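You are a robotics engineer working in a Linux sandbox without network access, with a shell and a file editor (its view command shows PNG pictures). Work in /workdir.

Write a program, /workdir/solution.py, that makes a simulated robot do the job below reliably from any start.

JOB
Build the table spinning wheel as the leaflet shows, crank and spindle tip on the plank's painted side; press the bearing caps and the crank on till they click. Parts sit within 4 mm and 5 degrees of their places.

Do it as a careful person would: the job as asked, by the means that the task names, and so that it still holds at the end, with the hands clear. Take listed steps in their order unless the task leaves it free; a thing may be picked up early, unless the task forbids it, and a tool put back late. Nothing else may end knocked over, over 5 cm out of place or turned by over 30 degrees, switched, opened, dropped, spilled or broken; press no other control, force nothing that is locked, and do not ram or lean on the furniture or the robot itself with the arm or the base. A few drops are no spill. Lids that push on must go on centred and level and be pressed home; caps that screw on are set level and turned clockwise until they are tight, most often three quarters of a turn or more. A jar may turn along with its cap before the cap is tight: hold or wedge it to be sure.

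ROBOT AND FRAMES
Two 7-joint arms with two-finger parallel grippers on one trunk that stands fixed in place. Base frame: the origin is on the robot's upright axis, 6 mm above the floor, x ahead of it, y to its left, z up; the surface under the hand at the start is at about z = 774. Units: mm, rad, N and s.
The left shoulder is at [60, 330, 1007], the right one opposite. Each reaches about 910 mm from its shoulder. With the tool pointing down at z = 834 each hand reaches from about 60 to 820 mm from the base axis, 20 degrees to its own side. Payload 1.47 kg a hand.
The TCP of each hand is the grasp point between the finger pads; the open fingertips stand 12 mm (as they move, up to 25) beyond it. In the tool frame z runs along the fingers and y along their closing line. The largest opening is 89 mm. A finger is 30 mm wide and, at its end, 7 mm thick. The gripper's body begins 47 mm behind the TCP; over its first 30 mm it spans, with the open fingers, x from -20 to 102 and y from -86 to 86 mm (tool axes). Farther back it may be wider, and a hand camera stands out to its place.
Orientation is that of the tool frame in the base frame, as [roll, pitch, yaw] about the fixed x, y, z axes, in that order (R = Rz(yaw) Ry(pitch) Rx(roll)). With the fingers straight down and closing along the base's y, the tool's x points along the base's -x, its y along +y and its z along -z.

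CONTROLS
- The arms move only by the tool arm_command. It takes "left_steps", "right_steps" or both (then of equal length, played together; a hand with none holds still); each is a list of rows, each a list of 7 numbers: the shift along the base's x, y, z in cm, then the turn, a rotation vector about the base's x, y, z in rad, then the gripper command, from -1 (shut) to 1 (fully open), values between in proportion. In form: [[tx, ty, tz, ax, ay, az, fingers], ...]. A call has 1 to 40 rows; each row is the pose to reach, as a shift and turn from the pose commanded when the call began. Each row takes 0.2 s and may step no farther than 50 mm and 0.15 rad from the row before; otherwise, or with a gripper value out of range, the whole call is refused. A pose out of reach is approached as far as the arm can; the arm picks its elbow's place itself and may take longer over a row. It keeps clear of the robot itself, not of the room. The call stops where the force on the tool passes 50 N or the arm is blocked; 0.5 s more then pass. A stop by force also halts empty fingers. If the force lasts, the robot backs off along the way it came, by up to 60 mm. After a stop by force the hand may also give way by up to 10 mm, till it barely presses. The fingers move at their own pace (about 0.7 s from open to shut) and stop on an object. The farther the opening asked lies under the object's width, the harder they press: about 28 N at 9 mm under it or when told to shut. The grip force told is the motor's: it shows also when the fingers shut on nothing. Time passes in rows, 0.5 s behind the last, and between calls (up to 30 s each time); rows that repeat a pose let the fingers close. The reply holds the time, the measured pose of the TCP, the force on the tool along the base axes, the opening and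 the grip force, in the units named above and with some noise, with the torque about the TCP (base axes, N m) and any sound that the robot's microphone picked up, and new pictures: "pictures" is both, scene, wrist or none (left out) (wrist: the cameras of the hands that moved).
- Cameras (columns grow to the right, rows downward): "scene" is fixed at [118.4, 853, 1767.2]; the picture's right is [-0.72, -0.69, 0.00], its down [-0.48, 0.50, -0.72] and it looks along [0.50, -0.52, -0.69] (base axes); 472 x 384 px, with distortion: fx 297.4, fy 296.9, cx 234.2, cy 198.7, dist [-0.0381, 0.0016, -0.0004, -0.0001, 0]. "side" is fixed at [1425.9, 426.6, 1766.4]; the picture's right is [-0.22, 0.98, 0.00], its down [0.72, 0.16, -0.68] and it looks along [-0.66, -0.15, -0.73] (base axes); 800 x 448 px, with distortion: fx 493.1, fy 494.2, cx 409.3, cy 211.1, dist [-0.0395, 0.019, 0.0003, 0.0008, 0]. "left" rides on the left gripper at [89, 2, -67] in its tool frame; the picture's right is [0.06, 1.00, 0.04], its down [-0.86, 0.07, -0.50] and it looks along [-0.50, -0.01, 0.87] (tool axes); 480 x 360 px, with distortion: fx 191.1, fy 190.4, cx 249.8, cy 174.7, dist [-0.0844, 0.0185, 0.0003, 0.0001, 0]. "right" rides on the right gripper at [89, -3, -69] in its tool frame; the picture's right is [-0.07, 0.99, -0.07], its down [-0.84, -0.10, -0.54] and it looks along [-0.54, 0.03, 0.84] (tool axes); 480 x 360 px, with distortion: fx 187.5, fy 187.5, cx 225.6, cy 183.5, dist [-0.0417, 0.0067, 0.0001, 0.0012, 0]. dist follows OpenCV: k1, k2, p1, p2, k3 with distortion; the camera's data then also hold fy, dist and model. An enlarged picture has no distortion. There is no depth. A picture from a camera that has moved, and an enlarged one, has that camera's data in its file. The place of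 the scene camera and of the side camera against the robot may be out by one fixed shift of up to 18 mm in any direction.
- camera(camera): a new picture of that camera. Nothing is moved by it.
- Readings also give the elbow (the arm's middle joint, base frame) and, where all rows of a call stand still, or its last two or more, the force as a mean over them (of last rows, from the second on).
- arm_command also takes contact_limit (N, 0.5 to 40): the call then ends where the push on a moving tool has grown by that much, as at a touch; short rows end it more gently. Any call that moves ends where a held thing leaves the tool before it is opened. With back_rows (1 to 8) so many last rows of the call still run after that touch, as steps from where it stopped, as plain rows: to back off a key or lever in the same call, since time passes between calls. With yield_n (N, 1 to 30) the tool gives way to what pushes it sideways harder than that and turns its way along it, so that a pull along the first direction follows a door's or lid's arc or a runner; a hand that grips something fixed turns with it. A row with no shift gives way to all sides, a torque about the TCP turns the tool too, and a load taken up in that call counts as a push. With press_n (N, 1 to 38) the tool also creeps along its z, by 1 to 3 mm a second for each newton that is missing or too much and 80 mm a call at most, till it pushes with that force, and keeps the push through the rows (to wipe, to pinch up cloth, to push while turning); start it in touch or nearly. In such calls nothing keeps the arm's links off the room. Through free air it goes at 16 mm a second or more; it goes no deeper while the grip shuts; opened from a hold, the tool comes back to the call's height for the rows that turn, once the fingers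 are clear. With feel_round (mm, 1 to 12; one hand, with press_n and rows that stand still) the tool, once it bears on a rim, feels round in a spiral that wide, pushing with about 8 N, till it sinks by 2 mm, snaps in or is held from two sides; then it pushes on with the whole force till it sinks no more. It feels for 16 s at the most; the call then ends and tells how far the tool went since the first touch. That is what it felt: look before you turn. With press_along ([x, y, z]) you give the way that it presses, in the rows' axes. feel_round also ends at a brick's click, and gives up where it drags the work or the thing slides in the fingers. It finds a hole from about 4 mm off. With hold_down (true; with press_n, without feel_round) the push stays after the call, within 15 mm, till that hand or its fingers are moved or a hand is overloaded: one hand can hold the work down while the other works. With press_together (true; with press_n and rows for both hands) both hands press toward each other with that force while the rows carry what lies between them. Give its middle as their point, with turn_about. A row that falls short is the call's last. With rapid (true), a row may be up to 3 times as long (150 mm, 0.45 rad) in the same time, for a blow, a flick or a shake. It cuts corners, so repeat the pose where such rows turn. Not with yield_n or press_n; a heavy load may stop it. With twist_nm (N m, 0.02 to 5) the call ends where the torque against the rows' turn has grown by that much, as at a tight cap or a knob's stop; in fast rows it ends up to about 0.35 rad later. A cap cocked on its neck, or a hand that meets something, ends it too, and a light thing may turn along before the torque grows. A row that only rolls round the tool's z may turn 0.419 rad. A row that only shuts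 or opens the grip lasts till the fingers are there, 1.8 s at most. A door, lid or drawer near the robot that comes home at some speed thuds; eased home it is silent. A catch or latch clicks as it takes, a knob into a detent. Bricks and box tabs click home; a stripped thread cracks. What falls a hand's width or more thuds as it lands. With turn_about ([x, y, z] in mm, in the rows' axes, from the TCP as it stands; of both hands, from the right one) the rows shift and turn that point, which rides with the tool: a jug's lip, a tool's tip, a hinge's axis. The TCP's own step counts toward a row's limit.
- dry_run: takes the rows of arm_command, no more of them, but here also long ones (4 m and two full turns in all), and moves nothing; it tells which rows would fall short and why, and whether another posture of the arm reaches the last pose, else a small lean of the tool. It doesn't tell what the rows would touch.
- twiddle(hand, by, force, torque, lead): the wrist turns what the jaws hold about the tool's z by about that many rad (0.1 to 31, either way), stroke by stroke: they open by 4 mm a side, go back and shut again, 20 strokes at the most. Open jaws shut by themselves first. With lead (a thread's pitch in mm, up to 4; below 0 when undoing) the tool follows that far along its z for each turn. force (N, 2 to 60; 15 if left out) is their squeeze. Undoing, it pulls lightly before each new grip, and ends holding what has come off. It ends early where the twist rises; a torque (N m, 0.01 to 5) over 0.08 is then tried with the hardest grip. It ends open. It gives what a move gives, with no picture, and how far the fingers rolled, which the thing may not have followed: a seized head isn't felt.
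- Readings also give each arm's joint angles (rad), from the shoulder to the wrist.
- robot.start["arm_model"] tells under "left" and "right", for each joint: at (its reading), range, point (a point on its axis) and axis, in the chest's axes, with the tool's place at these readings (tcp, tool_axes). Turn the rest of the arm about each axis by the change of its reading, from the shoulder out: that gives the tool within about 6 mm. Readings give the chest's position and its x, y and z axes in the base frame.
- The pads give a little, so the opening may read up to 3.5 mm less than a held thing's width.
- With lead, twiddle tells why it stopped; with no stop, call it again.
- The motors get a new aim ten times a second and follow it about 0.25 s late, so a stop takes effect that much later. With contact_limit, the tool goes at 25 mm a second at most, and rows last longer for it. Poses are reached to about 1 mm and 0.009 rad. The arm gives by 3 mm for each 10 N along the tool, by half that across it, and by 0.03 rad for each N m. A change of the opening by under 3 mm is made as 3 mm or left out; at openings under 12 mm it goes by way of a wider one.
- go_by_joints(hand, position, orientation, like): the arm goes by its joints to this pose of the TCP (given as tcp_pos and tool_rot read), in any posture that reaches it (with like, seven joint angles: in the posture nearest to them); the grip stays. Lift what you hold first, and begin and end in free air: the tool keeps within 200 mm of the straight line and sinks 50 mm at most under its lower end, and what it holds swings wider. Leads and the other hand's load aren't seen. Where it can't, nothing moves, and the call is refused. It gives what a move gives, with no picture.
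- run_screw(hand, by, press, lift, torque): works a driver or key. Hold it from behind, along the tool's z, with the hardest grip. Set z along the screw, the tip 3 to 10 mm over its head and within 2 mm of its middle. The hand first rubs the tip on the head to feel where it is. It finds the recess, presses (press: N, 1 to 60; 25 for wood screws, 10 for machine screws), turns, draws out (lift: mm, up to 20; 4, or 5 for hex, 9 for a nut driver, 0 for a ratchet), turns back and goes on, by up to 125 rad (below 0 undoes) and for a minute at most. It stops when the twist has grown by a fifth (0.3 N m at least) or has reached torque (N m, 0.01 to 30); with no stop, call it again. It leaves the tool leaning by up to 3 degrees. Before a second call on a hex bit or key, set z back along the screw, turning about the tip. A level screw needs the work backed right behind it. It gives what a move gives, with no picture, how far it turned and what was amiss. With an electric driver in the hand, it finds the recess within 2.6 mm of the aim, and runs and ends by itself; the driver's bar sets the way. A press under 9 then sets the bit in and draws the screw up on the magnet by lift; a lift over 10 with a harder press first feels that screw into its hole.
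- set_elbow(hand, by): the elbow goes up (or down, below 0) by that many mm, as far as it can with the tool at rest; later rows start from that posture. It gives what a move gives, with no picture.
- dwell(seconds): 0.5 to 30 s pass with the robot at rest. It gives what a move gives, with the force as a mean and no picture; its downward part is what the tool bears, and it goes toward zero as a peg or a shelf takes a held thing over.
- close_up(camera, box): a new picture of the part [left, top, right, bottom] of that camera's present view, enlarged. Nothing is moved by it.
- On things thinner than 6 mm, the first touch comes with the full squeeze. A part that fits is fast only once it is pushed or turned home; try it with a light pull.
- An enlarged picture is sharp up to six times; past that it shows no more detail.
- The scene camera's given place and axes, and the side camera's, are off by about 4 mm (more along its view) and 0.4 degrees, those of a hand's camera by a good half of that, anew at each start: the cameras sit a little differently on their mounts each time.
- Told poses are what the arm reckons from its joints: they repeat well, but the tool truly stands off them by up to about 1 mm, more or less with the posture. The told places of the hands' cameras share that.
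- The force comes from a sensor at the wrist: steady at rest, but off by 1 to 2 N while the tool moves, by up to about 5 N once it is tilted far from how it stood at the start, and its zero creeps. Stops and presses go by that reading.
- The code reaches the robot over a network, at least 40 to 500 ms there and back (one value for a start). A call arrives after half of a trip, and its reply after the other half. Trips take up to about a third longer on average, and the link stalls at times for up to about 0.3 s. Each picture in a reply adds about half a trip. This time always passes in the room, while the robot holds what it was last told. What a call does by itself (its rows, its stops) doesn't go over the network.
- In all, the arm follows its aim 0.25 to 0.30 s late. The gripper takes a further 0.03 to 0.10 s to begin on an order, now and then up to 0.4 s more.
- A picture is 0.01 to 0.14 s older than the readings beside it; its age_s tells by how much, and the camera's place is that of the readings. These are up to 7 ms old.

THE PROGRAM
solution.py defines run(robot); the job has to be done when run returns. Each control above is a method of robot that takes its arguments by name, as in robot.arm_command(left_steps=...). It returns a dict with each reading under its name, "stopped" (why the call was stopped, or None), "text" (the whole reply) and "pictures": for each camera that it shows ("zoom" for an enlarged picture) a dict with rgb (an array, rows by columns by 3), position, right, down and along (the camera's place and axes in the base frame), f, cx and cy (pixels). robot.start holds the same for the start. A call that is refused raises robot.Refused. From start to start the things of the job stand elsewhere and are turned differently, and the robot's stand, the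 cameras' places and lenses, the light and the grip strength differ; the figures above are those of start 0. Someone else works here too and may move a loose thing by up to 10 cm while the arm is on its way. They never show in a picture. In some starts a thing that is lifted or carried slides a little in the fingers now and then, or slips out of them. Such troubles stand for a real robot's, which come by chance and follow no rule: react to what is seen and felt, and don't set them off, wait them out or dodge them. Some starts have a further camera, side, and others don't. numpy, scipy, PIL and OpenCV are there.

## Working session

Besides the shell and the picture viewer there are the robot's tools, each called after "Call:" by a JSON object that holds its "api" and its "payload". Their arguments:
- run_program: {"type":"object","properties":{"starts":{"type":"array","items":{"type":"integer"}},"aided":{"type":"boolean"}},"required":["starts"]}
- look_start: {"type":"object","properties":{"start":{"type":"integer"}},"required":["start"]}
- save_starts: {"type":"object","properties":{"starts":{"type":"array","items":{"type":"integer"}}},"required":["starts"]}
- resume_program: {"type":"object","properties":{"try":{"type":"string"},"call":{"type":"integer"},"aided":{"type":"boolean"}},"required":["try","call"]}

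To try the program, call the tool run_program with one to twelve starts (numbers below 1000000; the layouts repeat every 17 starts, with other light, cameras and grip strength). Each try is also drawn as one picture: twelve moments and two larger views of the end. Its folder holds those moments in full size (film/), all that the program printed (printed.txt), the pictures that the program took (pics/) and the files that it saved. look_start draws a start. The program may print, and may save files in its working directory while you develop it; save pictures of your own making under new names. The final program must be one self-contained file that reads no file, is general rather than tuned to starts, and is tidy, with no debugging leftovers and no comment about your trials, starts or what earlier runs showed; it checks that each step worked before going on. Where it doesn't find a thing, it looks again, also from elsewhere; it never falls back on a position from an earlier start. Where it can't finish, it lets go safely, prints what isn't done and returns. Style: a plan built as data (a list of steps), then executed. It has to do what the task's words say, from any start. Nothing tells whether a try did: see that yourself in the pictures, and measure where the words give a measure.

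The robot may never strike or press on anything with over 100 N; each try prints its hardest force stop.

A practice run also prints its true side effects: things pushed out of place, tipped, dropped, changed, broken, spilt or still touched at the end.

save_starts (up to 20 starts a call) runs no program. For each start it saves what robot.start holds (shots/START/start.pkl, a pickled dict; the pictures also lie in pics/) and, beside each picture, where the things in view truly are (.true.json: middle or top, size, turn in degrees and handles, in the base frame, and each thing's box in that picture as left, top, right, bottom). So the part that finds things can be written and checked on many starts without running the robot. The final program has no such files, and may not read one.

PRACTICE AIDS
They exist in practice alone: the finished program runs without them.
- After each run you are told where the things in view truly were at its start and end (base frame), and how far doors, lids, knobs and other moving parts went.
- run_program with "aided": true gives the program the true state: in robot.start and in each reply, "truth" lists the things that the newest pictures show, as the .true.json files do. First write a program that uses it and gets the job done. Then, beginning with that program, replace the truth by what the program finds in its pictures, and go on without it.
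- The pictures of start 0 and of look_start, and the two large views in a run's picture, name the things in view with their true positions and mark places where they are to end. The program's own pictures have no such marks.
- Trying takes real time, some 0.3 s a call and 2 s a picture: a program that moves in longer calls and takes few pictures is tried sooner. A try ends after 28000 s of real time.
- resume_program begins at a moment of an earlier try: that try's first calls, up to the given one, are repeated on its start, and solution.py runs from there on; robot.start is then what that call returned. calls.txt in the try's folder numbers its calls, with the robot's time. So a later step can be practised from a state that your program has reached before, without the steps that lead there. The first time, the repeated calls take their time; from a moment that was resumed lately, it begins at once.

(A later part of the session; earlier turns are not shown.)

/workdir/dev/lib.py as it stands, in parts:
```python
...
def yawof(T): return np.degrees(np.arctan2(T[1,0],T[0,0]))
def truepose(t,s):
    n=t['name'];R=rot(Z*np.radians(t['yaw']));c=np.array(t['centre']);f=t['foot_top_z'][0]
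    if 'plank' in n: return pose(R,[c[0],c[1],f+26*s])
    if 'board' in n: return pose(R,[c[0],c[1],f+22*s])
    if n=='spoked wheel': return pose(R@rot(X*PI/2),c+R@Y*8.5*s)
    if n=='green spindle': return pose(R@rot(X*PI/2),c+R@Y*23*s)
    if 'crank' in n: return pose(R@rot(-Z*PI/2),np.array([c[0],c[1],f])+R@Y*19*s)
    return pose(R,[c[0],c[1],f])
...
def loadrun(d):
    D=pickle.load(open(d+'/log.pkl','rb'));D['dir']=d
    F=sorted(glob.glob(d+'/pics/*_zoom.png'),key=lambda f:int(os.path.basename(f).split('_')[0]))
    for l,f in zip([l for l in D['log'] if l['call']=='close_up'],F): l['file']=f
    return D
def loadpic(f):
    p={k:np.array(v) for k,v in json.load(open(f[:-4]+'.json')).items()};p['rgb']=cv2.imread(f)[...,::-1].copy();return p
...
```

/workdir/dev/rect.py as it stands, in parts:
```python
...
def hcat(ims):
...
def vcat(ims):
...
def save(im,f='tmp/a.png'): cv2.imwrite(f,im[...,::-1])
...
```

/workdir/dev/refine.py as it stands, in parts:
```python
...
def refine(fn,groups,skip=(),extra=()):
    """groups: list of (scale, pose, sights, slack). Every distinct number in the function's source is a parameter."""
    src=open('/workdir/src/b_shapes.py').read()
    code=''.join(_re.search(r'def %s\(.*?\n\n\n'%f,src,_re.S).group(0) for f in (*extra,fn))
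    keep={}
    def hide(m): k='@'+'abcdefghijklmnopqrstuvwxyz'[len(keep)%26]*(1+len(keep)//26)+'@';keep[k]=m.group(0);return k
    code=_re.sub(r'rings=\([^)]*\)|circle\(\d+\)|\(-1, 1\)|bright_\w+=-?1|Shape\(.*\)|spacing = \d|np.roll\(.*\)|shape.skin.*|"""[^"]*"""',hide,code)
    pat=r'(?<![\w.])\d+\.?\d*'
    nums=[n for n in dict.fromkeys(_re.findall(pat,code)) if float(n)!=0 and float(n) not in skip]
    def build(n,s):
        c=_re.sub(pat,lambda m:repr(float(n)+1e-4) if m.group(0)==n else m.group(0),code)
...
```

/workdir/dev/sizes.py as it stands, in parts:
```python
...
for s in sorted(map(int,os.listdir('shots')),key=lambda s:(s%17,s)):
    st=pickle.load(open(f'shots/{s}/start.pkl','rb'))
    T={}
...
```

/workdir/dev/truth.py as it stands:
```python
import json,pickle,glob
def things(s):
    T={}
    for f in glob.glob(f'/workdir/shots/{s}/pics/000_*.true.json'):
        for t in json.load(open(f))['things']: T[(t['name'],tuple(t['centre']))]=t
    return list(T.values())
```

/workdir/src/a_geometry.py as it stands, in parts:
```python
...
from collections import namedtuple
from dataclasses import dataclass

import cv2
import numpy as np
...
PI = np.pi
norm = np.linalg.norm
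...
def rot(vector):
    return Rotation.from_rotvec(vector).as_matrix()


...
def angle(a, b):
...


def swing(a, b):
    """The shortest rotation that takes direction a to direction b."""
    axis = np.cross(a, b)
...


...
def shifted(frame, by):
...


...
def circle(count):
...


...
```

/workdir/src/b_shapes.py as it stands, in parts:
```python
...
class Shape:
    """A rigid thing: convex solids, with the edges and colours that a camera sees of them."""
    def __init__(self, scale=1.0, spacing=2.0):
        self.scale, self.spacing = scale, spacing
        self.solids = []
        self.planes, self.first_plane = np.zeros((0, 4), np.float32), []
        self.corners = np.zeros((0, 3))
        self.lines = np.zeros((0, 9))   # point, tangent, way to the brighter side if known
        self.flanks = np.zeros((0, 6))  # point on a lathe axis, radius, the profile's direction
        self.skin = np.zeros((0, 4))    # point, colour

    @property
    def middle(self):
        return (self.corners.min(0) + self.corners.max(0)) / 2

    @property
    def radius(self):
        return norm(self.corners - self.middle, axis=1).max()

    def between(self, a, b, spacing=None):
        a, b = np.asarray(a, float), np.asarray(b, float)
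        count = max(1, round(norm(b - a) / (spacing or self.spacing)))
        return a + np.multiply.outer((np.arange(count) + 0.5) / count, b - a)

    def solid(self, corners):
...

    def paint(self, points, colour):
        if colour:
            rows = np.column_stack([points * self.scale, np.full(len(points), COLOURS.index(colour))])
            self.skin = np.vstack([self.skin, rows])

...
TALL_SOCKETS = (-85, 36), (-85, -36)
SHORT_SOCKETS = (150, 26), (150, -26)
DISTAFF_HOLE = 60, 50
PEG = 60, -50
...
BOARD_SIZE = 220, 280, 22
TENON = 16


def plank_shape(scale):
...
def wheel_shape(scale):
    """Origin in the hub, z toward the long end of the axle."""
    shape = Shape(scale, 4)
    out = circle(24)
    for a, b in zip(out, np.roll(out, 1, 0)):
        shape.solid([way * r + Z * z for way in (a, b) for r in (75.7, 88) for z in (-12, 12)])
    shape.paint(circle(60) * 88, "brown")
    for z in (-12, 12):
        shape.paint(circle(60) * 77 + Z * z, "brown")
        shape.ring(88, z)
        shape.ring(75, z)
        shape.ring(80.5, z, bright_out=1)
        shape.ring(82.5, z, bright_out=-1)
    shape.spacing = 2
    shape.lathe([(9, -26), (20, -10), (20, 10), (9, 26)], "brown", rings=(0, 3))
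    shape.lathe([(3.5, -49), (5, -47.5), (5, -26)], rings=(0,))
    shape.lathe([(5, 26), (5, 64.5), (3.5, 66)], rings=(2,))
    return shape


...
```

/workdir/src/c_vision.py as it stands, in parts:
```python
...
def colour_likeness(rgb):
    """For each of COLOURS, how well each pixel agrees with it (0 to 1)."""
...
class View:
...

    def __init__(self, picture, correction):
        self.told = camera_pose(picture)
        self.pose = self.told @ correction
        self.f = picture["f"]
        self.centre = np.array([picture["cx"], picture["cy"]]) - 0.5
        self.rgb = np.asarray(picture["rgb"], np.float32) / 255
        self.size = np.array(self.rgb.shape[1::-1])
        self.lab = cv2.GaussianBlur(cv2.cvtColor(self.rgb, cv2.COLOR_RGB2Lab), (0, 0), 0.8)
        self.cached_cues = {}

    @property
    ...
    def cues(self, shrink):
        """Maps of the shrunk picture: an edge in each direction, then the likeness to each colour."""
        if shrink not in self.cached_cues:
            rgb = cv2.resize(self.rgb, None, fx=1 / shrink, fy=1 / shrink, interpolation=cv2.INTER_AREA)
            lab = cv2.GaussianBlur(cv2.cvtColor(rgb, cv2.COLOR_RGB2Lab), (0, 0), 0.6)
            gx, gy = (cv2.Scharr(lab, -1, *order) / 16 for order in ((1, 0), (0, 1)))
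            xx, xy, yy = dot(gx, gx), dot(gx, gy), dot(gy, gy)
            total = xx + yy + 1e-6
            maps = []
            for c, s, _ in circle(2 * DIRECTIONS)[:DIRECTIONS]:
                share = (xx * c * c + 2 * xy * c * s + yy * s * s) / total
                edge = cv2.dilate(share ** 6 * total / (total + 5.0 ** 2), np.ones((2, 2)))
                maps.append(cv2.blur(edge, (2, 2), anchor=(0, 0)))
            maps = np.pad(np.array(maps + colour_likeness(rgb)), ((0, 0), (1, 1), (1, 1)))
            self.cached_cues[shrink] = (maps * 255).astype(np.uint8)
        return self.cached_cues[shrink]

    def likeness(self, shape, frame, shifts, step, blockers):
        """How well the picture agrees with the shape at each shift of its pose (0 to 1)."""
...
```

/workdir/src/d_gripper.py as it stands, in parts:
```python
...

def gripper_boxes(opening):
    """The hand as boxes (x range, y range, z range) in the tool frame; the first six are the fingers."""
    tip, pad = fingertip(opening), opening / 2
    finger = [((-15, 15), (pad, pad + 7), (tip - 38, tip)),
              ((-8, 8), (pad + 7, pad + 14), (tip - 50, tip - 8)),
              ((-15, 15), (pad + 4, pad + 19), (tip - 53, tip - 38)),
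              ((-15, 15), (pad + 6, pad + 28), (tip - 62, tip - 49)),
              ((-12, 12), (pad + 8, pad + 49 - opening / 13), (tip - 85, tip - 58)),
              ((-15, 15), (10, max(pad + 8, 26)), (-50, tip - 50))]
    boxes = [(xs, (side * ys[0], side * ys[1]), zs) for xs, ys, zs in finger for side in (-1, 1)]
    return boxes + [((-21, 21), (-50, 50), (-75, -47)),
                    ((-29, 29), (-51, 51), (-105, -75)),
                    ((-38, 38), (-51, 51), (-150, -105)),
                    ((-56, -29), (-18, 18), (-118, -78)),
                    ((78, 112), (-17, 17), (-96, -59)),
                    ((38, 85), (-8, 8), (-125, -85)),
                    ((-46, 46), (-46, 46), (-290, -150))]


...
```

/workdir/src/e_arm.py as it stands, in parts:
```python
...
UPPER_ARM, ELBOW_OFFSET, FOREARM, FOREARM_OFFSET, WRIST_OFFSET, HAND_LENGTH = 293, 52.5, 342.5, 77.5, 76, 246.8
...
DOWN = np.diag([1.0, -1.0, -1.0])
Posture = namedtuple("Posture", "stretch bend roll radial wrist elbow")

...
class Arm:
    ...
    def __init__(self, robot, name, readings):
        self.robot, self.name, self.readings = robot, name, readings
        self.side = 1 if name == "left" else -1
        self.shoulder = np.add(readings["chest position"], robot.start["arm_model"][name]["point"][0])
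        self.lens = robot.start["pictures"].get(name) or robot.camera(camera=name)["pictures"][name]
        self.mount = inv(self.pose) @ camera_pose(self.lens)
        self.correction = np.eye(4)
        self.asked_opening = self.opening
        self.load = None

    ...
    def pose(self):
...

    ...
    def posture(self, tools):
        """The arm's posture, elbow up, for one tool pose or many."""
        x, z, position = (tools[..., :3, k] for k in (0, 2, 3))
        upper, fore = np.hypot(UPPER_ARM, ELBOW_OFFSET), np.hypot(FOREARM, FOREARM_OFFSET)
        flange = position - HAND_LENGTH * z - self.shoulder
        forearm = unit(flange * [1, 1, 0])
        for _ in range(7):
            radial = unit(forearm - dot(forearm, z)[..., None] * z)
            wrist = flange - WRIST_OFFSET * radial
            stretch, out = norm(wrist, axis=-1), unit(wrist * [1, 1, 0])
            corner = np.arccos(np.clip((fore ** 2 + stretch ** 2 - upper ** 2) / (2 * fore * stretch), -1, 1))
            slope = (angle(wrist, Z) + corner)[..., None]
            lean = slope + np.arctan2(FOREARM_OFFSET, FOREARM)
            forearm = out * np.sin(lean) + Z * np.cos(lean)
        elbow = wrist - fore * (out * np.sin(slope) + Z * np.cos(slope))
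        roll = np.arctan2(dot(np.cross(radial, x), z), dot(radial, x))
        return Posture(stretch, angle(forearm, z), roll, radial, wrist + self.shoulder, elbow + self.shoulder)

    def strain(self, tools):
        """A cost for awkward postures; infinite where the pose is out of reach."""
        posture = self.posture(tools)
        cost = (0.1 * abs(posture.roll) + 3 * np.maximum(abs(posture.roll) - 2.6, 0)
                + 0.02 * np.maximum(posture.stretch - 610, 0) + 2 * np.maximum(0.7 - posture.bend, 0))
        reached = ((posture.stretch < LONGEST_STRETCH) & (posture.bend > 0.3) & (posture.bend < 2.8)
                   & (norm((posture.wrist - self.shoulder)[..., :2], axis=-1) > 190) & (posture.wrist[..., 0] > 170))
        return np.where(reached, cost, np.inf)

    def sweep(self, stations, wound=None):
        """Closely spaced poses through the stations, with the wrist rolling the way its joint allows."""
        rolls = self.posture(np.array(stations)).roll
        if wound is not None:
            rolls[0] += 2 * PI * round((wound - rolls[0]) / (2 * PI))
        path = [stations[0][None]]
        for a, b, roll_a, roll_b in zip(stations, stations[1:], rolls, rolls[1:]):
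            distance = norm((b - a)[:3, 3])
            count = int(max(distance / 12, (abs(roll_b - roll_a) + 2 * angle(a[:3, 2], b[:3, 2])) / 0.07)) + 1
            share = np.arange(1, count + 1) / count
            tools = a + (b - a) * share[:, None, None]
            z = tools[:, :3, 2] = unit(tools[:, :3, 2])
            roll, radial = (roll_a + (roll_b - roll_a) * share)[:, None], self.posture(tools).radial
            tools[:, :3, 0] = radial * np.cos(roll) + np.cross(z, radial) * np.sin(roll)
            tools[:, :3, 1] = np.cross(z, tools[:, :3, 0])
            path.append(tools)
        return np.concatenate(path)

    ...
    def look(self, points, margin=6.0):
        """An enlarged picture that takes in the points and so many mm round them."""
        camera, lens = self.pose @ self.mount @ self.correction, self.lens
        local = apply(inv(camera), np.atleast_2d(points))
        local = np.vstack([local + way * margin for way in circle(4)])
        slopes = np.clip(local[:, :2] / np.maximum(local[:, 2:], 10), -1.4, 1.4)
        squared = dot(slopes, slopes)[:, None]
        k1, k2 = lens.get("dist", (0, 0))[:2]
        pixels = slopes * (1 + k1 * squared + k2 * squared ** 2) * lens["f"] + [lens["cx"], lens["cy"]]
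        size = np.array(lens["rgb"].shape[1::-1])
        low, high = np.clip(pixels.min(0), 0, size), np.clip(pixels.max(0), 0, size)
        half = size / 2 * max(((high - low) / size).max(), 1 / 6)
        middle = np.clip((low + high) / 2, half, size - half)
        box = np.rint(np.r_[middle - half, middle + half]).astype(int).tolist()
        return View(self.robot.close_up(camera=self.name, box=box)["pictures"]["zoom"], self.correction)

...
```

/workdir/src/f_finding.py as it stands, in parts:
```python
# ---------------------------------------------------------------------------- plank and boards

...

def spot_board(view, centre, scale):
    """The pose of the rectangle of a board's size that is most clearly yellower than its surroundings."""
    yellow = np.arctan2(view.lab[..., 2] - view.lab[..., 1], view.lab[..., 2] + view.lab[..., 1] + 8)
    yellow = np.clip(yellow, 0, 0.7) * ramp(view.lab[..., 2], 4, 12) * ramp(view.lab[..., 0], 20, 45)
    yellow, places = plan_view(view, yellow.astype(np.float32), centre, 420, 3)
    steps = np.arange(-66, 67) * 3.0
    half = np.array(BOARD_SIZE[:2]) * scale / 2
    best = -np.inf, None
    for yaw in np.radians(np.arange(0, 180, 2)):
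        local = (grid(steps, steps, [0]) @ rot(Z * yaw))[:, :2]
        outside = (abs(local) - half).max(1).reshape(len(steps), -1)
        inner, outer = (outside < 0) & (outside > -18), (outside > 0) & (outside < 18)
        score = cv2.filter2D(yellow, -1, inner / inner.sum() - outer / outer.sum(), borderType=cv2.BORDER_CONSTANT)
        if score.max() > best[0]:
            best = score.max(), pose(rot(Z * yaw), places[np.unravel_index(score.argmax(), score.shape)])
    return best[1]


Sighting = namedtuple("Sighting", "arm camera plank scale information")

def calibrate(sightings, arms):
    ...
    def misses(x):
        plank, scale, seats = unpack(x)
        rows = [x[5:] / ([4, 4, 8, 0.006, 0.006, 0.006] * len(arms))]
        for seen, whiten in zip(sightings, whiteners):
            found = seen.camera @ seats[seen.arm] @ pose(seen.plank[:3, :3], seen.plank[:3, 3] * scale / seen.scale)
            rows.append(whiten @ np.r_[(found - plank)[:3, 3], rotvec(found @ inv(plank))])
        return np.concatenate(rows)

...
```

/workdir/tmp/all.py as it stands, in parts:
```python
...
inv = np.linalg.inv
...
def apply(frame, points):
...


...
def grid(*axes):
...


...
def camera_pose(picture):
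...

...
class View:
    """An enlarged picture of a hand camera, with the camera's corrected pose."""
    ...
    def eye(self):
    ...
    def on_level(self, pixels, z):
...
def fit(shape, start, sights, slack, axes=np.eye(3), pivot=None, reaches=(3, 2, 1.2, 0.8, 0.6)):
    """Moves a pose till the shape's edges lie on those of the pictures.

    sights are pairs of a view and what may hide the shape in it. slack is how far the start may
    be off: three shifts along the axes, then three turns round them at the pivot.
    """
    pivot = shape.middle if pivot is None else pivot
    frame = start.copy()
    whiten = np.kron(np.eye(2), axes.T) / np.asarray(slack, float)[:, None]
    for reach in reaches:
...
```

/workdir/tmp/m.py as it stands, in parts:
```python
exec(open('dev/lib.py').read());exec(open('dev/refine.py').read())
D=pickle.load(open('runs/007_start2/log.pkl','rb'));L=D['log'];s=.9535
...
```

View /workdir/tmp/a.png

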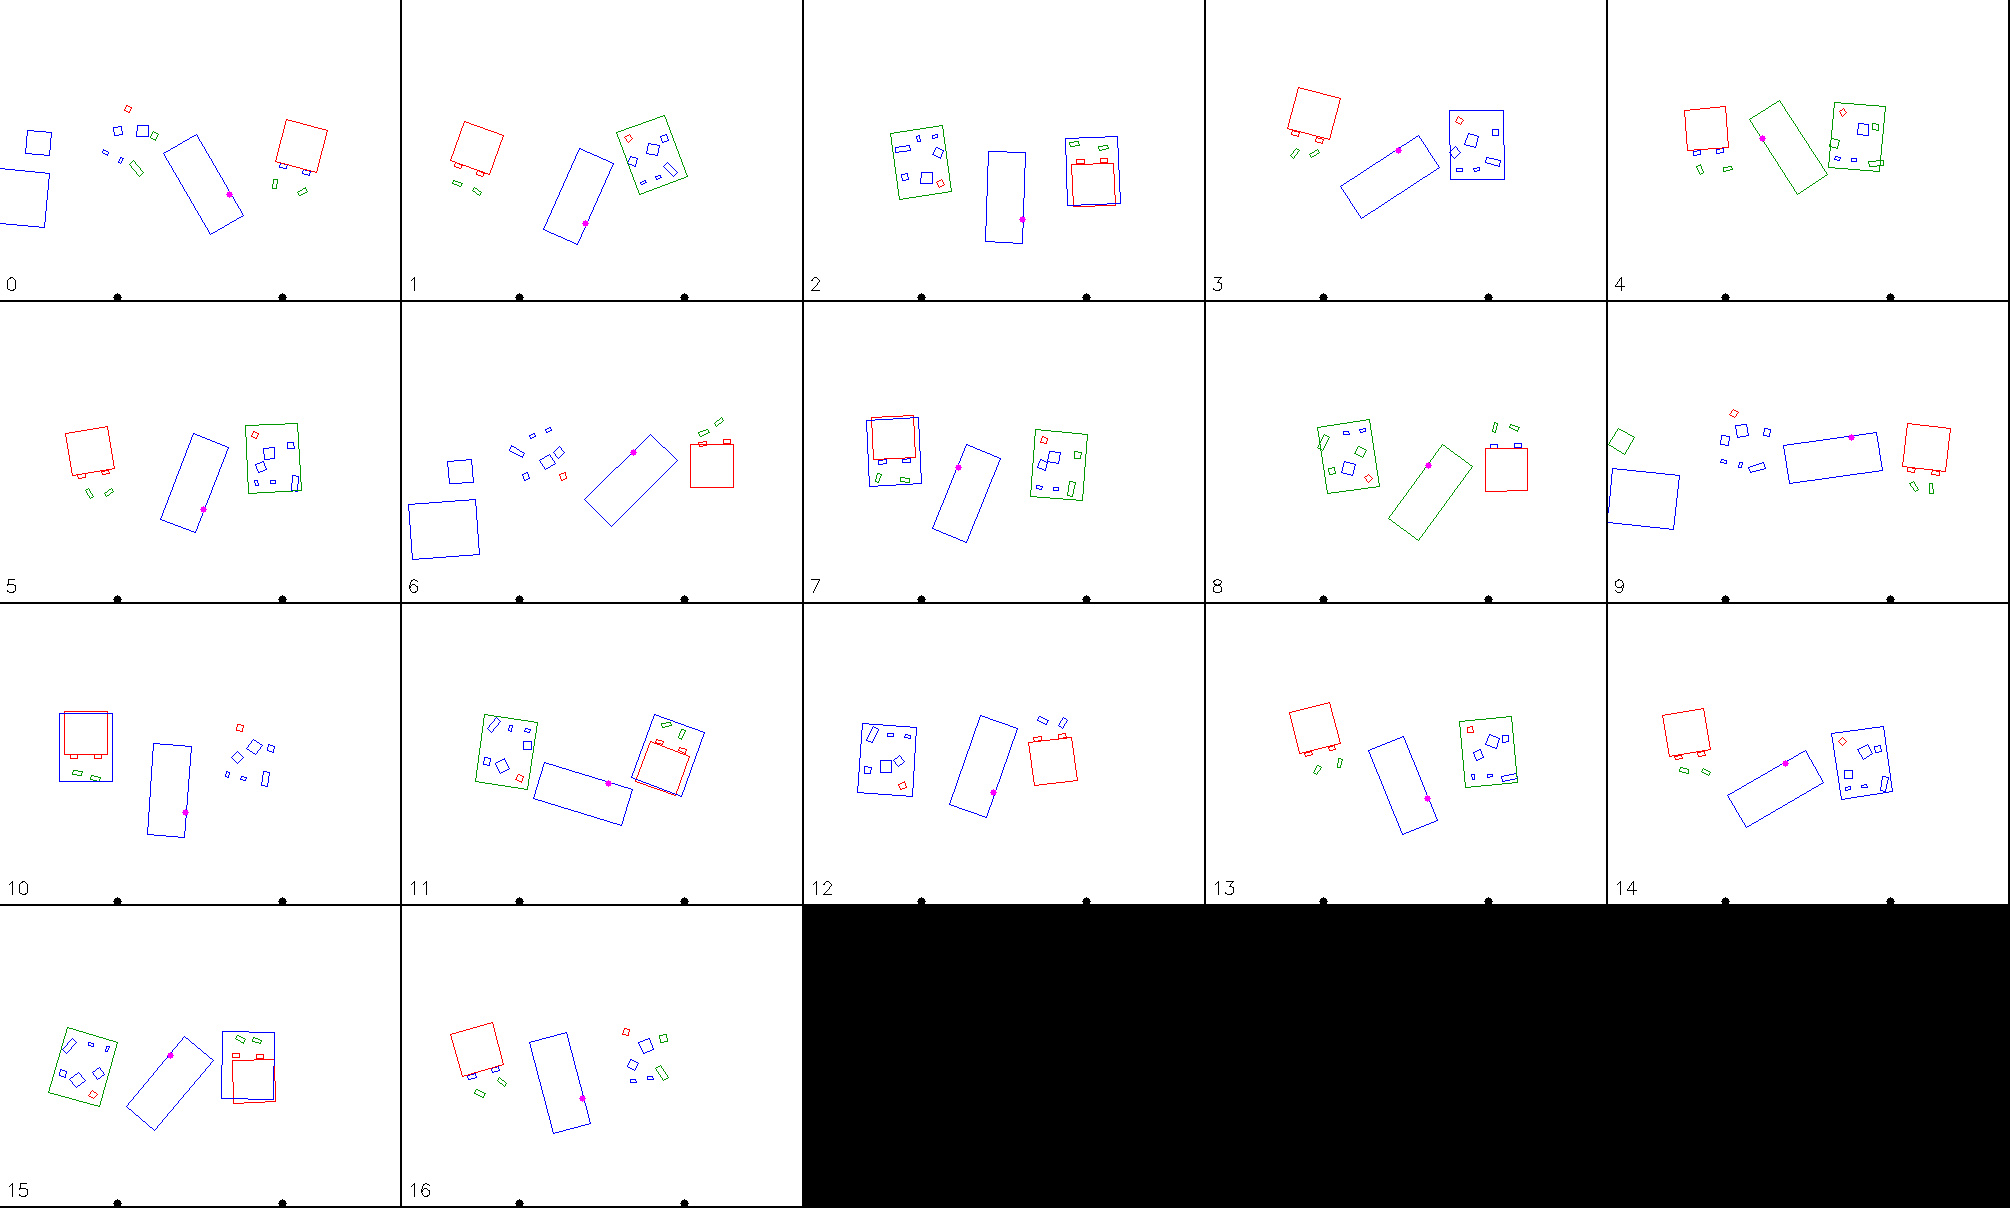

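```bash
cd /workdir && rm -f tmp/a.png && cat > tmp/t.py <<'E'
exec(open('dev/lib.py').read())
from truth import things
ims=[]
for s in (0,1,2,3,4,6,9,11,12,13,14,16):
    st=pickle.load(open(f'shots/{s}/start.pkl','rb'));p=st['pictures']['scene']
    T=things(s);z=[t for t in T if 'plank' in t['name']][0]['foot_top_z'][0]
    G=grid(np.arange(1200,200,-4.),np.arange(800,-800,-4.),[z]);C=camera_pose(p);L=apply(inv(C),G)
    u=cv2.projectPoints(L,np.zeros(3),np.zeros(3),np.array([[p['f'],0,p['cx']],[0,p['f'],p['cy']],[0,0,1.]]),np.array(p['dist'],float))[0].reshape(250,400,2).astype('f4')
    im=cv2.remap(np.ascontiguousarray(p['rgb']),u,None,cv2.INTER_LINEAR)
    for x in(400,800,1000):im[(1200-x)//4,::4]=(0,255,255)
    cv2.putText(im,str(s),(5,240),0,.6,(0,255,255));ims.append(im)
save(vcat([hcat(ims[i:i+4]) for i in range(0,12,4)]))
p=pickle.load(open(f'shots/0/start.pkl','rb'))['pictures']['side'];v=View(p,np.eye(4))
for foot,top in(((226,332),(251,258)),((73,272),(45,203))):
    f=v.on_level(np.array([foot],float),774)[0];print(f,[v.on_level(np.array([top],float),z)[0] for z in(950,1000,1050)])
E
python3 tmp/t.py
```

```text
[979.48 -89.66 774.  ] [array([890.89, -25.85, 950.  ]), array([ 923.66,    1.86, 1000.  ]), array([ 956.43,   29.57, 1050.  ])]
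[ 909.73 -531.98  774.  ] [array([ 846.26, -552.74,  950.  ]), array([ 881.76, -492.76, 1000.  ]), array([ 917.26, -432.78, 1050.  ])]
```

View /workdir/tmp/a.png

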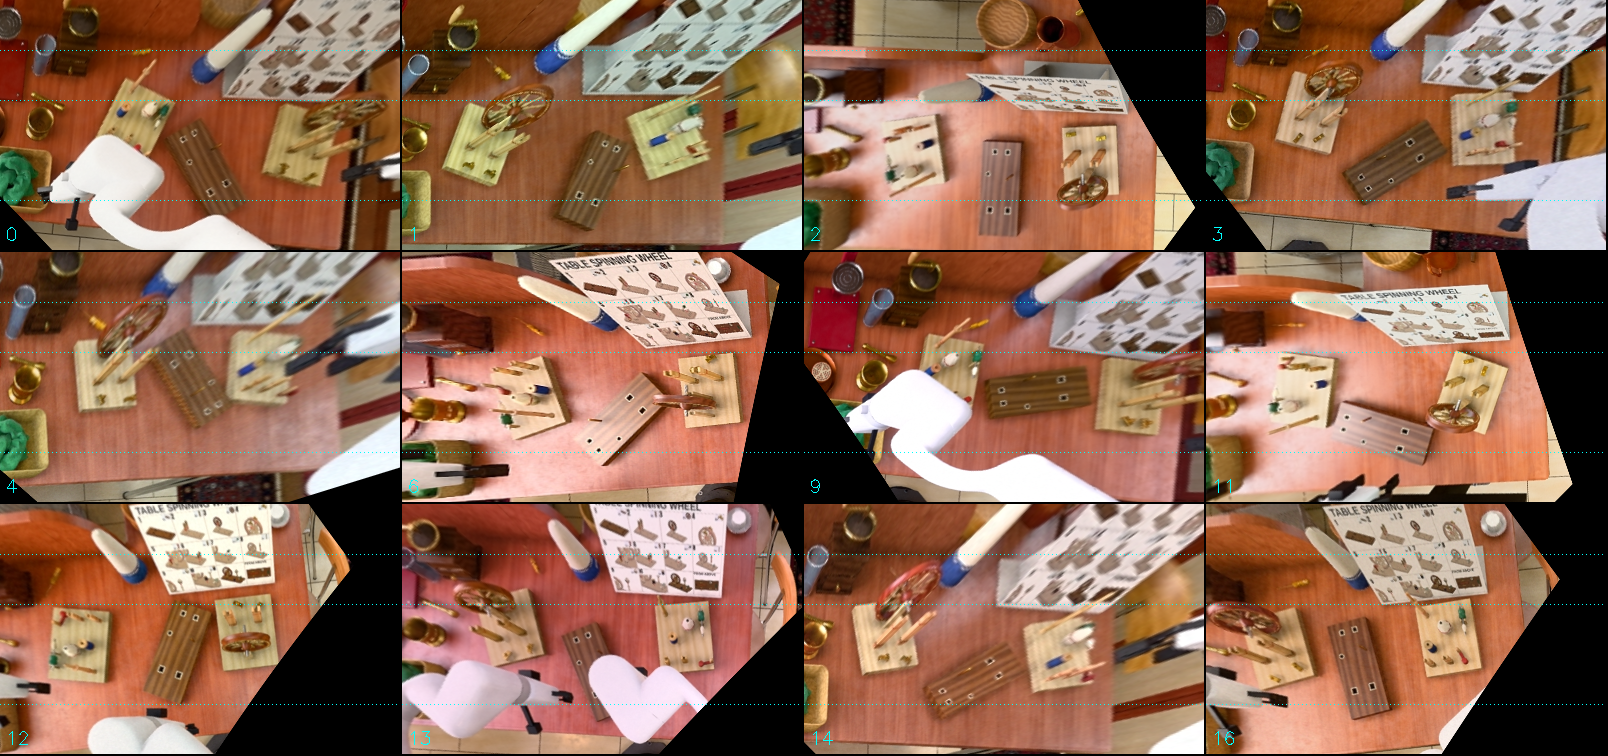

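```bash
cd /workdir && rm -f tmp/a.png && cat > tmp/t.py <<'E'
exec(open('dev/lib.py').read())
from truth import things
H={}
for st in os.listdir('shots'):
    T=[t for t in things(st) if 'foot_top_z' in t];P=[t for t in T if 'plank' in t['name']][0];s=(P['size'][0]+P['size'][1])/536;z=P['foot_top_z'][0]
    for t in T: H.setdefault(t['name'],[]).append([(t['foot_top_z'][0]-z)/s,(t['centre'][2]-z)/s,(t['foot_top_z'][1]-z)/s,*(np.array(t['size'])/s)])
for n,v in H.items(): print(n,len(v),np.mean(v,0))
D=loadrun('runs/008_start15');ims=[]
L=[l for l in D['log'] if l['call']=='close_up'];print([l['tag'] for l in L][22:])
for l in L:
    if l['tag'] in('spoked wheel','green spindle','bearing cap'): ims.append(loadpic(l['file'])['rgb'])
save(vcat([hcat(ims[:3]),hcat(ims[3:6])]))
E
python3 tmp/t.py
```

```text
spinning wheel plank 37 [  0.    32.84  66.04 380.07 155.93  65.96]
tall post 74 [  4.88  73.87 142.97  30.06  15.98 138.15]
short post 74 [ 4.91 44.56 84.08 22.01 12.06 79.09]
spoked wheel 37 [ 26.53 114.45 202.43 175.99 175.99 114.87]
green spindle 37 [ 31.8   44.76  57.8   26.11  26.11 125.95]
distaff 37 [  4.88  87.36 169.95  24.03  24.03 164.99]
dressed wool cone 37 [22.01 50.96 79.95 46.95 44.79 57.97]
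blue yarn bobbin 37 [22.01 44.87 67.95 33.99 33.99 45.91]
bearing cap 74 [22.01 34.47 46.83 37.92 15.98 25.07]
red crank 37 [22.01 41.9  61.95 22.99 61.14 39.88]
spindle parts board 25 [ -0.25  24.87  49.86 219.96 280.06  50.11]
wheel parts board 14 [ -0.07  59.92 119.85 219.9  279.97 119.92]
small wicker basket 7 [  0.    38.08  76.3  274.69 223.82  76.3 ]
pomegranate half 2 [ 4.05 23.3  41.54 77.01 77.01 37.49]
saffron mortar 4 [-0.25 34.46 69.18 98.02 92.91 69.43]
brass pestle 1 [ -5.16  13.43  30.98  28.92  28.92 144.59]
['boardview', 'board', 'short post', 'short post', 'green spindle', 'green spindle', 'dressed wool cone', 'dressed wool cone', 'red crank', 'red crank', 'boardview', 'board', 'leaflet', 'tall post', 'tall post', 'spoked wheel', 'spoked wheel', 'bearing cap', 'bearing cap']
```

View /workdir/tmp/a.png

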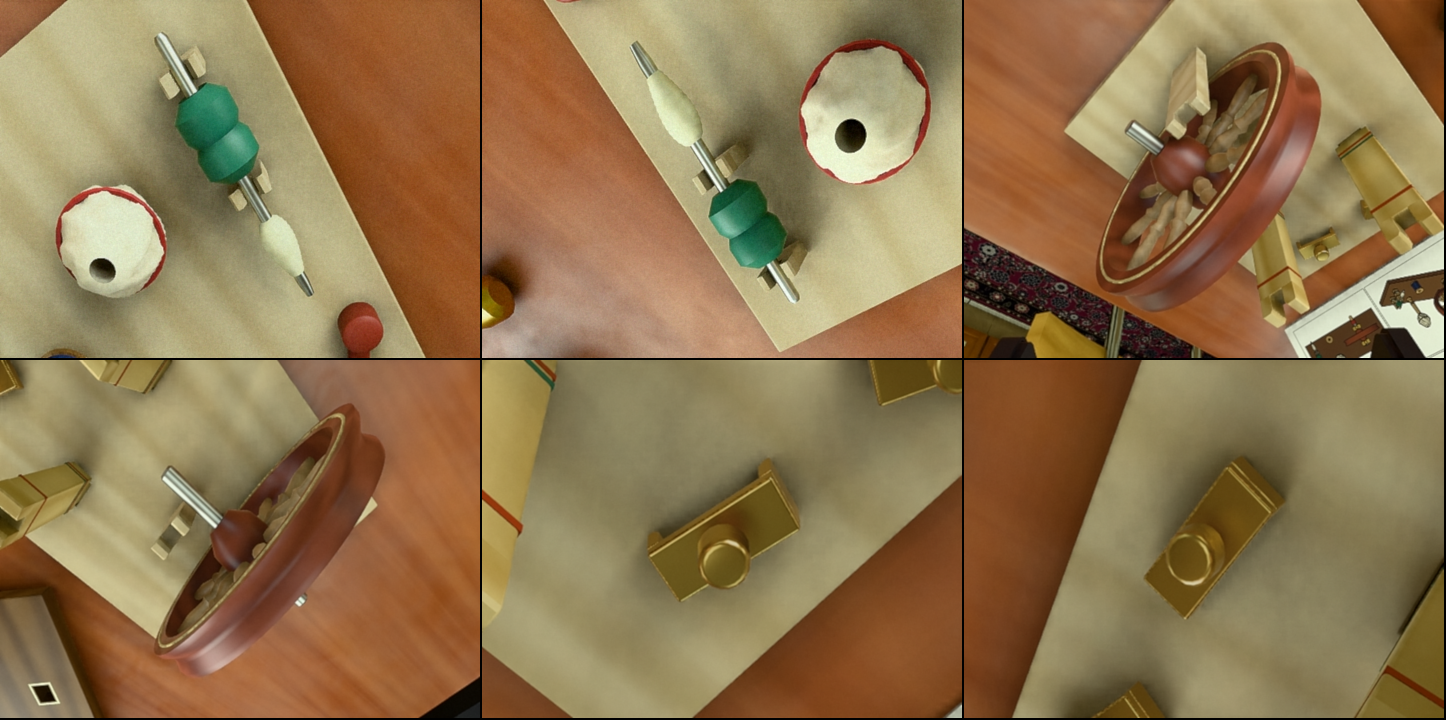

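```bash
cd /workdir && cat > tmp/t.py <<'E'
exec(open('dev/lib.py').read())
from truth import things
for st in sorted(os.listdir('shots'),key=lambda s:(int(s)%17,int(s))):
    T=[t for t in things(st) if 'foot_top_z' in t];P=[t for t in T if 'plank' in t['name']][0];s=(P['size'][0]+P['size'][1])/536;z=P['foot_top_z'][0]
    W=[t for t in T if 'spoked' in t['name']][0];o=f"{int(st)%17} {st} foot {W['foot_top_z'][0]-z:.0f} tilt {W['tilt']}"
    for B in [t for t in T if 'board' in t['name']]:
        Bi=inv(truepose(B,s))
        for t in T:
            if t['name'] in(('spoked wheel','tall post') if 'wheel' in B['name'] else ('green spindle',)):
                Q=Bi@truepose(t,s);o+=f" | {t['name'][:5]} {np.round(Q[:3,3]/s).astype(int)} {yawof(Q):.0f}"
    if int(st)<17 or '|' in o and 'spoke' in o: print(o)
E
python3 tmp/t.py
```

```text
0 0 foot 26 tilt 90
0 17 foot 26 tilt 90 | tall  [-50 -40 -17] -179 | tall  [ 50 -40 -17] 180 | spoke [ 1 68 93] -0
0 34 foot 26 tilt 90 | tall  [-50 -40 -17] -179 | tall  [ 50 -40 -17] 180 | spoke [ 1 68 93] -0 | green [75 72 23] -0
0 1020 foot 26 tilt 90 | tall  [-49 -40 -17] -179 | tall  [ 50 -40 -17] 180 | spoke [ 1 68 93] -0
1 1 foot 25 tilt 90 | green [75 71 23] 0
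2 2 foot 25 tilt 90 | green [75 73 22] -0 | tall  [-50 -40 -18] 179 | tall  [ 50 -40 -18] -2 | spoke [-1 68 92] -0
2 1022 foot 25 tilt 90 | green [75 73 22] -0 | tall  [-50 -40 -18] 179 | tall  [ 50 -40 -18] -2 | spoke [-1 68 92] -0
3 3 foot 27 tilt 90 | green [75 72 24] -0
4 4 foot 25 tilt 90 | green [75 71 23] 0
4 1024 foot 25 tilt 90 | green [75 71 23] 0 | tall  [-50 -40 -17] -180 | tall  [ 50 -40 -17] -179 | spoke [ 1 69 92] -0
5 5 foot 26 tilt 90 | green [75 72 23] -0
6 6 foot 22 tilt 90
6 1026 foot 22 tilt 90 | tall  [-50 -39 -17] 180 | tall  [ 51 -39 -17] 180 | spoke [22 64 88] -6 | green [75 72 23] 0
7 7 foot 26 tilt 90 | green [75 72 23] 0 | tall  [-50 -39 -17] 180 | tall  [ 51 -39 -17] 180 | spoke [ 0 68 94] -0
7 1027 foot 26 tilt 90 | green [75 72 23] 0 | tall  [-50 -39 -17] 180 | tall  [ 51 -39 -17] 180 | spoke [ 0 68 94] -0
8 8 foot 26 tilt 90 | green [75 72 23] -0
9 9 foot 27 tilt 90
10 10 foot 26 tilt 90 | tall  [-51 -39 -17] 180 | tall  [ 50 -39 -17] 180 | spoke [ 0 69 93] 0
11 11 foot 26 tilt 90 | green [74 73 22] 0 | tall  [-49 -40 -17] -180 | tall  [ 51 -40 -17] -177 | spoke [ 0 68 93] -0
12 12 foot 26 tilt 90 | green [75 71 23] 0
12 1032 foot 26 tilt 90 | green [75 71 23] 0 | tall  [-50 -40 -17] -180 | tall  [ 50 -41 -17] 3 | spoke [ 0 67 93] 0
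13 13 foot 26 tilt 90 | green [75 72 23] -0
14 14 foot 26 tilt 90 | green [75 72 24] -0
15 15 foot 21 tilt 90 | tall  [-51 -40 -17] -180 | tall  [ 50 -40 -17] -180 | spoke [-27  74  88] 3 | green [74 71 23] 0
16 16 foot 27 tilt 90
16 1019 foot 27 tilt 90 | tall  [-50 -39 -17] 180 | tall  [ 50 -40 -17] 180 | spoke [ 1 68 93] -0
```

```bash
cd /workdir
cd src && git init -q .. 2>/dev/null; mv f_finding.py g_finding.py; mv e_arm.py f_arm.py; mv d_gripper.py e_gripper.py; mv c_vision.py d_vision.py
cat > c_parts.py <<'E'
# ---------------------------------------------------------------------------- the parts and the plan

UPRIGHT, LEVEL = np.eye(3), rot(X * PI / 2)
ROUND = 24
Grip = namedtuple("Grip", "point closing width cost")


@dataclass(frozen=True, eq=False)
class Kind:
    name: str
    shape: object
    turns: int          # in so many turns about its z it looks the same
    stored: np.ndarray  # its pose on a parts board
    downs: tuple        # what may point down when it lies loose; it is set down on the first
    grips: tuple
    cradle: tuple = ()  # half length, inner and outer half gap and height of the cheeks that it is stored in


TALL_POST = Kind("tall post", tall_post_shape, 2, pose(UPRIGHT, Z * -17), (Y, X, -Z),
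                 (Grip(Z * 119, Y, 16, 0), Grip(Z * 119, X, 30, 0.2), Grip(Z * 90, Y, 16, 0.3), Grip(Z * 90, X, 30, 0.4)))
SHORT_POST = Kind("short post", short_post_shape, 2, pose(UPRIGHT, Z * -17), (Y, X, -Z),
                  (Grip(Z * 64, Y, 12, 0), Grip(Z * 64, X, 22, 0.1)))
WHEEL = Kind("wheel", wheel_shape, 12, pose(LEVEL, Z * 90.5), (-Y, (0, -0.41, -0.91), (0, -0.54, 0.84)),
             (Grip(Y * 81, Z, 24, 0),), (45, 28, 46, 98))
CAP = Kind("bearing cap", cap_shape, 2, pose(), (-Z, Y, X, (0.62, 0, 0.79), Z),
           (Grip(Z * 10, X, 38, 0), Grip(Z * 13, Y, 16, 0.6)))
CRANK = Kind("crank", crank_shape, 1, pose(), (-Z, (0.11, 1, 0), (0.11, -1, 0), (-0.42, 0, 0.91)),
             (Grip(Z * 11, Y, 23, 0), Grip(X * 42 + Z * 26, Y, 14, 1), Grip(X * 42 + Z * 26, X, 14, 1)))
SPINDLE = Kind("spindle", spindle_shape, ROUND, pose(LEVEL, Z * 22.8), (-Y, (0, -1, 0.15)),
               (Grip(Z * 0, X, 26, 0), Grip(Z * 54, X, 15.4, 1.5)), (12, 22, 30, 28))
DISTAFF = Kind("distaff", distaff_shape, ROUND, pose(UPRIGHT, Z * -17), (Y,),
               (Grip(Z * 146, X, 10, 0), Grip(Z * 85, X, 16, 1)))
CONE = Kind("wool cone", cone_shape, ROUND, pose(), (-Z, (0, 1, 0.17), Z), (Grip(Z * 22, X, 46, 0),))
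BOBBIN = Kind("bobbin", bobbin_shape, ROUND, pose(), (-Z, Y), (Grip(Z * 42, X, 34, 0),))


@dataclass(frozen=True, eq=False)
class Step:
    name: str
    kind: Kind
    seat: np.ndarray      # the part's place in the plank's frame
    depth: float          # how far it slides in
    on: tuple = ()        # the steps whose parts bear it, if the plank does not
    clicks: bool = False
    way: tuple = (0, 0, -1)


PLAN = [
    Step("rear tall post", TALL_POST, pose(UPRIGHT, (*TALL_SOCKETS[0], -TENON)), TENON),
    Step("front tall post", TALL_POST, pose(UPRIGHT, (*TALL_SOCKETS[1], -TENON)), TENON),
    Step("wheel", WHEEL, pose(LEVEL, (-85, 0, 111)), 16, ("rear tall post", "front tall post")),
    Step("rear cap", CAP, pose(UPRIGHT, (*TALL_SOCKETS[0], 112)), 10, ("rear tall post",), clicks=True),
    Step("front cap", CAP, pose(UPRIGHT, (*TALL_SOCKETS[1], 112)), 10, ("front tall post",), clicks=True),
    Step("crank", CRANK, pose(LEVEL @ rot(-Z * PI / 2), (-85, -52, 111)), 14, ("wheel",), clicks=True, way=(0, 1, 0)),
    Step("rear short post", SHORT_POST, pose(UPRIGHT, (*SHORT_SOCKETS[0], -TENON)), TENON),
    Step("front short post", SHORT_POST, pose(UPRIGHT, (*SHORT_SOCKETS[1], -TENON)), TENON),
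    Step("spindle", SPINDLE, pose(LEVEL, (150, 0, 54)), 12, ("rear short post", "front short post")),
    Step("distaff", DISTAFF, pose(UPRIGHT, (*DISTAFF_HOLE, -TENON)), TENON),
    Step("wool cone", CONE, pose(UPRIGHT, (*DISTAFF_HOLE, 103)), 46, ("distaff",)),
    Step("bobbin", BOBBIN, pose(UPRIGHT, (*PEG, 0)), 40),
]


E
cd .. && python3 - <<'E'
import re
def sub(f,a,b,n=1):
    s=open(f).read(); assert s.count(a)>=1,(f,a); open(f,'w').write(s.replace(a,b) if n==0 else s.replace(a,b,n))
f='src/b_shapes.py'
sub(f,"        self.corners = np.zeros((0, 3))\n","        self.corners = self.surface = np.zeros((0, 3))\n")
sub(f,"    def paint(self, points, colour):\n","    def paint(self, points, colour):\n        self.surface = np.vstack([self.surface, points * self.scale])\n")
sub(f,"    def between(self","""    @cached_property
    def cloud(self):
        points = np.vstack([self.corners, self.lines[:, :3], self.surface])
        return points[np.unique(np.rint(points / 2.5), axis=0, return_index=True)[1]]

    def between(self""")
sub(f,"    @property\n","    @cached_property\n",0)
sub(f,"    shape.spacing = 2\n","    for r in range(24, 75, 8):\n        shape.paint(np.vstack([circle(r) * r + Z * z for z in (-6, 6)]), None)\n    shape.spacing = 2\n")
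sub('src/a_geometry.py',"from dataclasses import dataclass\n","from dataclasses import dataclass\nfrom functools import cached_property, lru_cache\n")
E
cat > dev/ed.py <<'E'
def sub(f,a,b,n=1):
    import glob
    f=glob.glob(f'/workdir/src/{f}*.py')[0] if '/' not in f else f
    s=open(f).read(); assert s.count(a)>=1 and (n==0 or s.count(a)==n),(f,a,s.count(a)); open(f,'w').write(s.replace(a,b))
def between(f,a,b,new):
    """replace from the start of a up to (not including) b"""
    import glob
    f=glob.glob(f'/workdir/src/{f}*.py')[0] if '/' not in f else f
    s=open(f).read(); i=s.index(a); j=s.index(b,i+len(a)) if b else len(s); open(f,'w').write(s[:i]+new+s[j:])
E
cat > tmp/e.py <<'E'
exec(open('dev/ed.py').read())
between('e_','def gripper_boxes','    tip, pad','''def gripper_boxes(opening):
    """The hand as boxes (x range, y range, z range) in the tool frame; the first twelve are the fingers."""
''')
sub('e_',"(side * ys[0], side * ys[1])","sorted(side * y for y in ys)")
between('e_','    return boxes + [',None,'''    return np.array(boxes + [((-21, 21), (-50, 50), (-75, -47)),
                             ((-29, 29), (-51, 51), (-105, -75)),
                             ((-38, 38), (-51, 51), (-150, -105)),
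                             ((-56, -29), (-18, 18), (-118, -78)),
                             ((78, 112), (-17, 17), (-96, -59)),
                             ((38, 85), (-8, 8), (-125, -85)),
                             ((-46, 46), (-46, 46), (-290, -150))], np.float32)


@lru_cache(None)
def gripper_shape(opening):
    """What the hand hides from its own camera."""
    shape = Shape()
    for box in gripper_boxes(opening)[:13]:
        shape.solid(grid(*(box + [-1, 1])))
    return shape


@lru_cache(None)
def gripper_points(opening):
    points = []
    for box in gripper_boxes(opening):
        spacing = 8 if box[2, 1] > -40 else 15
        inside = grid(*[np.linspace(low, high, int((high - low) / spacing) + 2) for low, high in box])
        points.append(inside[np.isclose(inside[:, :, None], box).any((1, 2))])
    return np.vstack(points)


def gripper_gap(tool, opening, cloud):
    """The distance from the hand to the nearest of the points, up to 20 mm."""
    local = ((cloud - tool[:3, 3]) @ tool[:3, :3]).astype(np.float32)
    local = local[(abs(local - [28, 0, -130]) < [104, opening / 2 + 70, 175]).all(1)]
    boxes = gripper_boxes(opening)
    outside = np.maximum(abs(local[:, None] - boxes.mean(2)) - np.ptp(boxes, axis=2) / 2, 0)
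    return float(np.sqrt(np.einsum("pbk,pbk->pb", outside, outside).min(initial=400)))


''')
sub('f_','"stretch bend roll radial wrist elbow"','"stretch bend twist roll radial wrist elbow"')
sub('f_',"        return Posture(stretch, angle(forearm, z), roll,","        twist = angle(np.cross(forearm, z), np.cross(Z, out))\n        return Posture(stretch, angle(forearm, z), twist, roll,")
sub('f_',"(posture.bend < 2.8)\n","(posture.bend < 2.8) & (posture.twist < 1.7)\n")
sub('f_',"        self.correction = np.eye(4)\n","        self.correction, self.balance = np.eye(4), np.ones(3)\n")
sub('f_','["zoom"], self.correction)','["zoom"], self.correction, self.balance)')
sub('f_',"    def sweep(self",'''    def links(self, tools):
        """Points along the middle of the wrist and the forearm."""
        posture = self.posture(tools)
        flange = posture.wrist + WRIST_OFFSET * posture.radial
        return np.concatenate([np.linspace(flange, posture.wrist, 3, axis=-2),
                               np.linspace(posture.wrist, posture.elbow, 10, axis=-2)], axis=-2)

    def sweep(self''')
sub('d_',"def __init__(self, picture, correction):","def __init__(self, picture, correction, balance):")
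sub('d_',"        self.cached_cues = {}\n","        self.balance = balance\n        self.cached_cues = {}\n")
sub('d_',"colour_likeness(rgb)), ((0","colour_likeness(rgb * np.float32(self.balance))), ((0")
between('g_','def spot_board','Sighting =','')
sub('g_',"* len(arms))]\n        for seen","* len(arms)), [(scale - USUAL_SCALE) / 0.03]]\n        for seen")
sub('g_',"---- plank and boards","---- finding things")
sub('b_',"TENON = 16\n","TENON = 16\nUSUAL_SCALE = 0.96\n")
open('src/g_finding.py','a').write('''def resting(shape, down):
    """The shape's pose when it rests on z = 0 with that direction down."""
    rotation = swing(down, -Z)
    return pose(rotation, [*(rotation @ -shape.middle)[:2], -(shape.corners @ rotation[2]).min()])


def headings(frame, turns, count):
    """The pose turned about the vertical in so many steps, but for those that look alike."""
    span = 2 * PI / (turns if abs(frame[2, 2]) > 0.99 else 1)
    count = max(1, round(count * span / (2 * PI))) if span > 1 else 1
    return [pose(rot(Z * span * k / count)) @ frame for k in range(count)]


def search(shape, turns, rests, spots, sights, step, most=5):
    """The likeliest distinct poses of a shape that rests in one of these ways on one of the spots."""
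    found = []
    tiles = np.unique(spots // (40 * step), axis=0, return_inverse=True)[1].ravel()
    frames = [frame for rest in rests for frame in
              headings(rest, turns, 3.5 * norm(apply(rest, shape.corners)[:, :2], axis=1).max() / step)]
    for tile in (spots[tiles == k] for k in np.unique(tiles)):
        middle = tile.mean(0)
        for frame in frames:
            scores = np.mean([np.sqrt(view.likeness(shape, shifted(frame, middle), tile - middle, step, []))
                              for view, _ in sights], axis=0)
            found.append((scores.max(), shifted(frame, tile[scores.argmax()])))
    distinct = []
    for _, frame in sorted(found, key=lambda entry: -entry[0]):
        if len(distinct) < most and all(norm(apply(frame - other, shape.corners), axis=1).max() > 4 * step
                                        for other in distinct):
            distinct.append(frame)
    return distinct


''')
E
python3 tmp/e.py; tail -c 200 src/g_finding.py | od -c | tail -3; grep -n -B3 "^def resting" src/g_finding.py
```

```text
0000260   )  \n                   r   e   t   u   r   n       d   i   s
0000300   t   i   n   c   t  \n  \n  \n
0000310
60-    return *unpack(solution.x), abs(solution.fun).max()
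61-
62-
63:def resting(shape, down):
```

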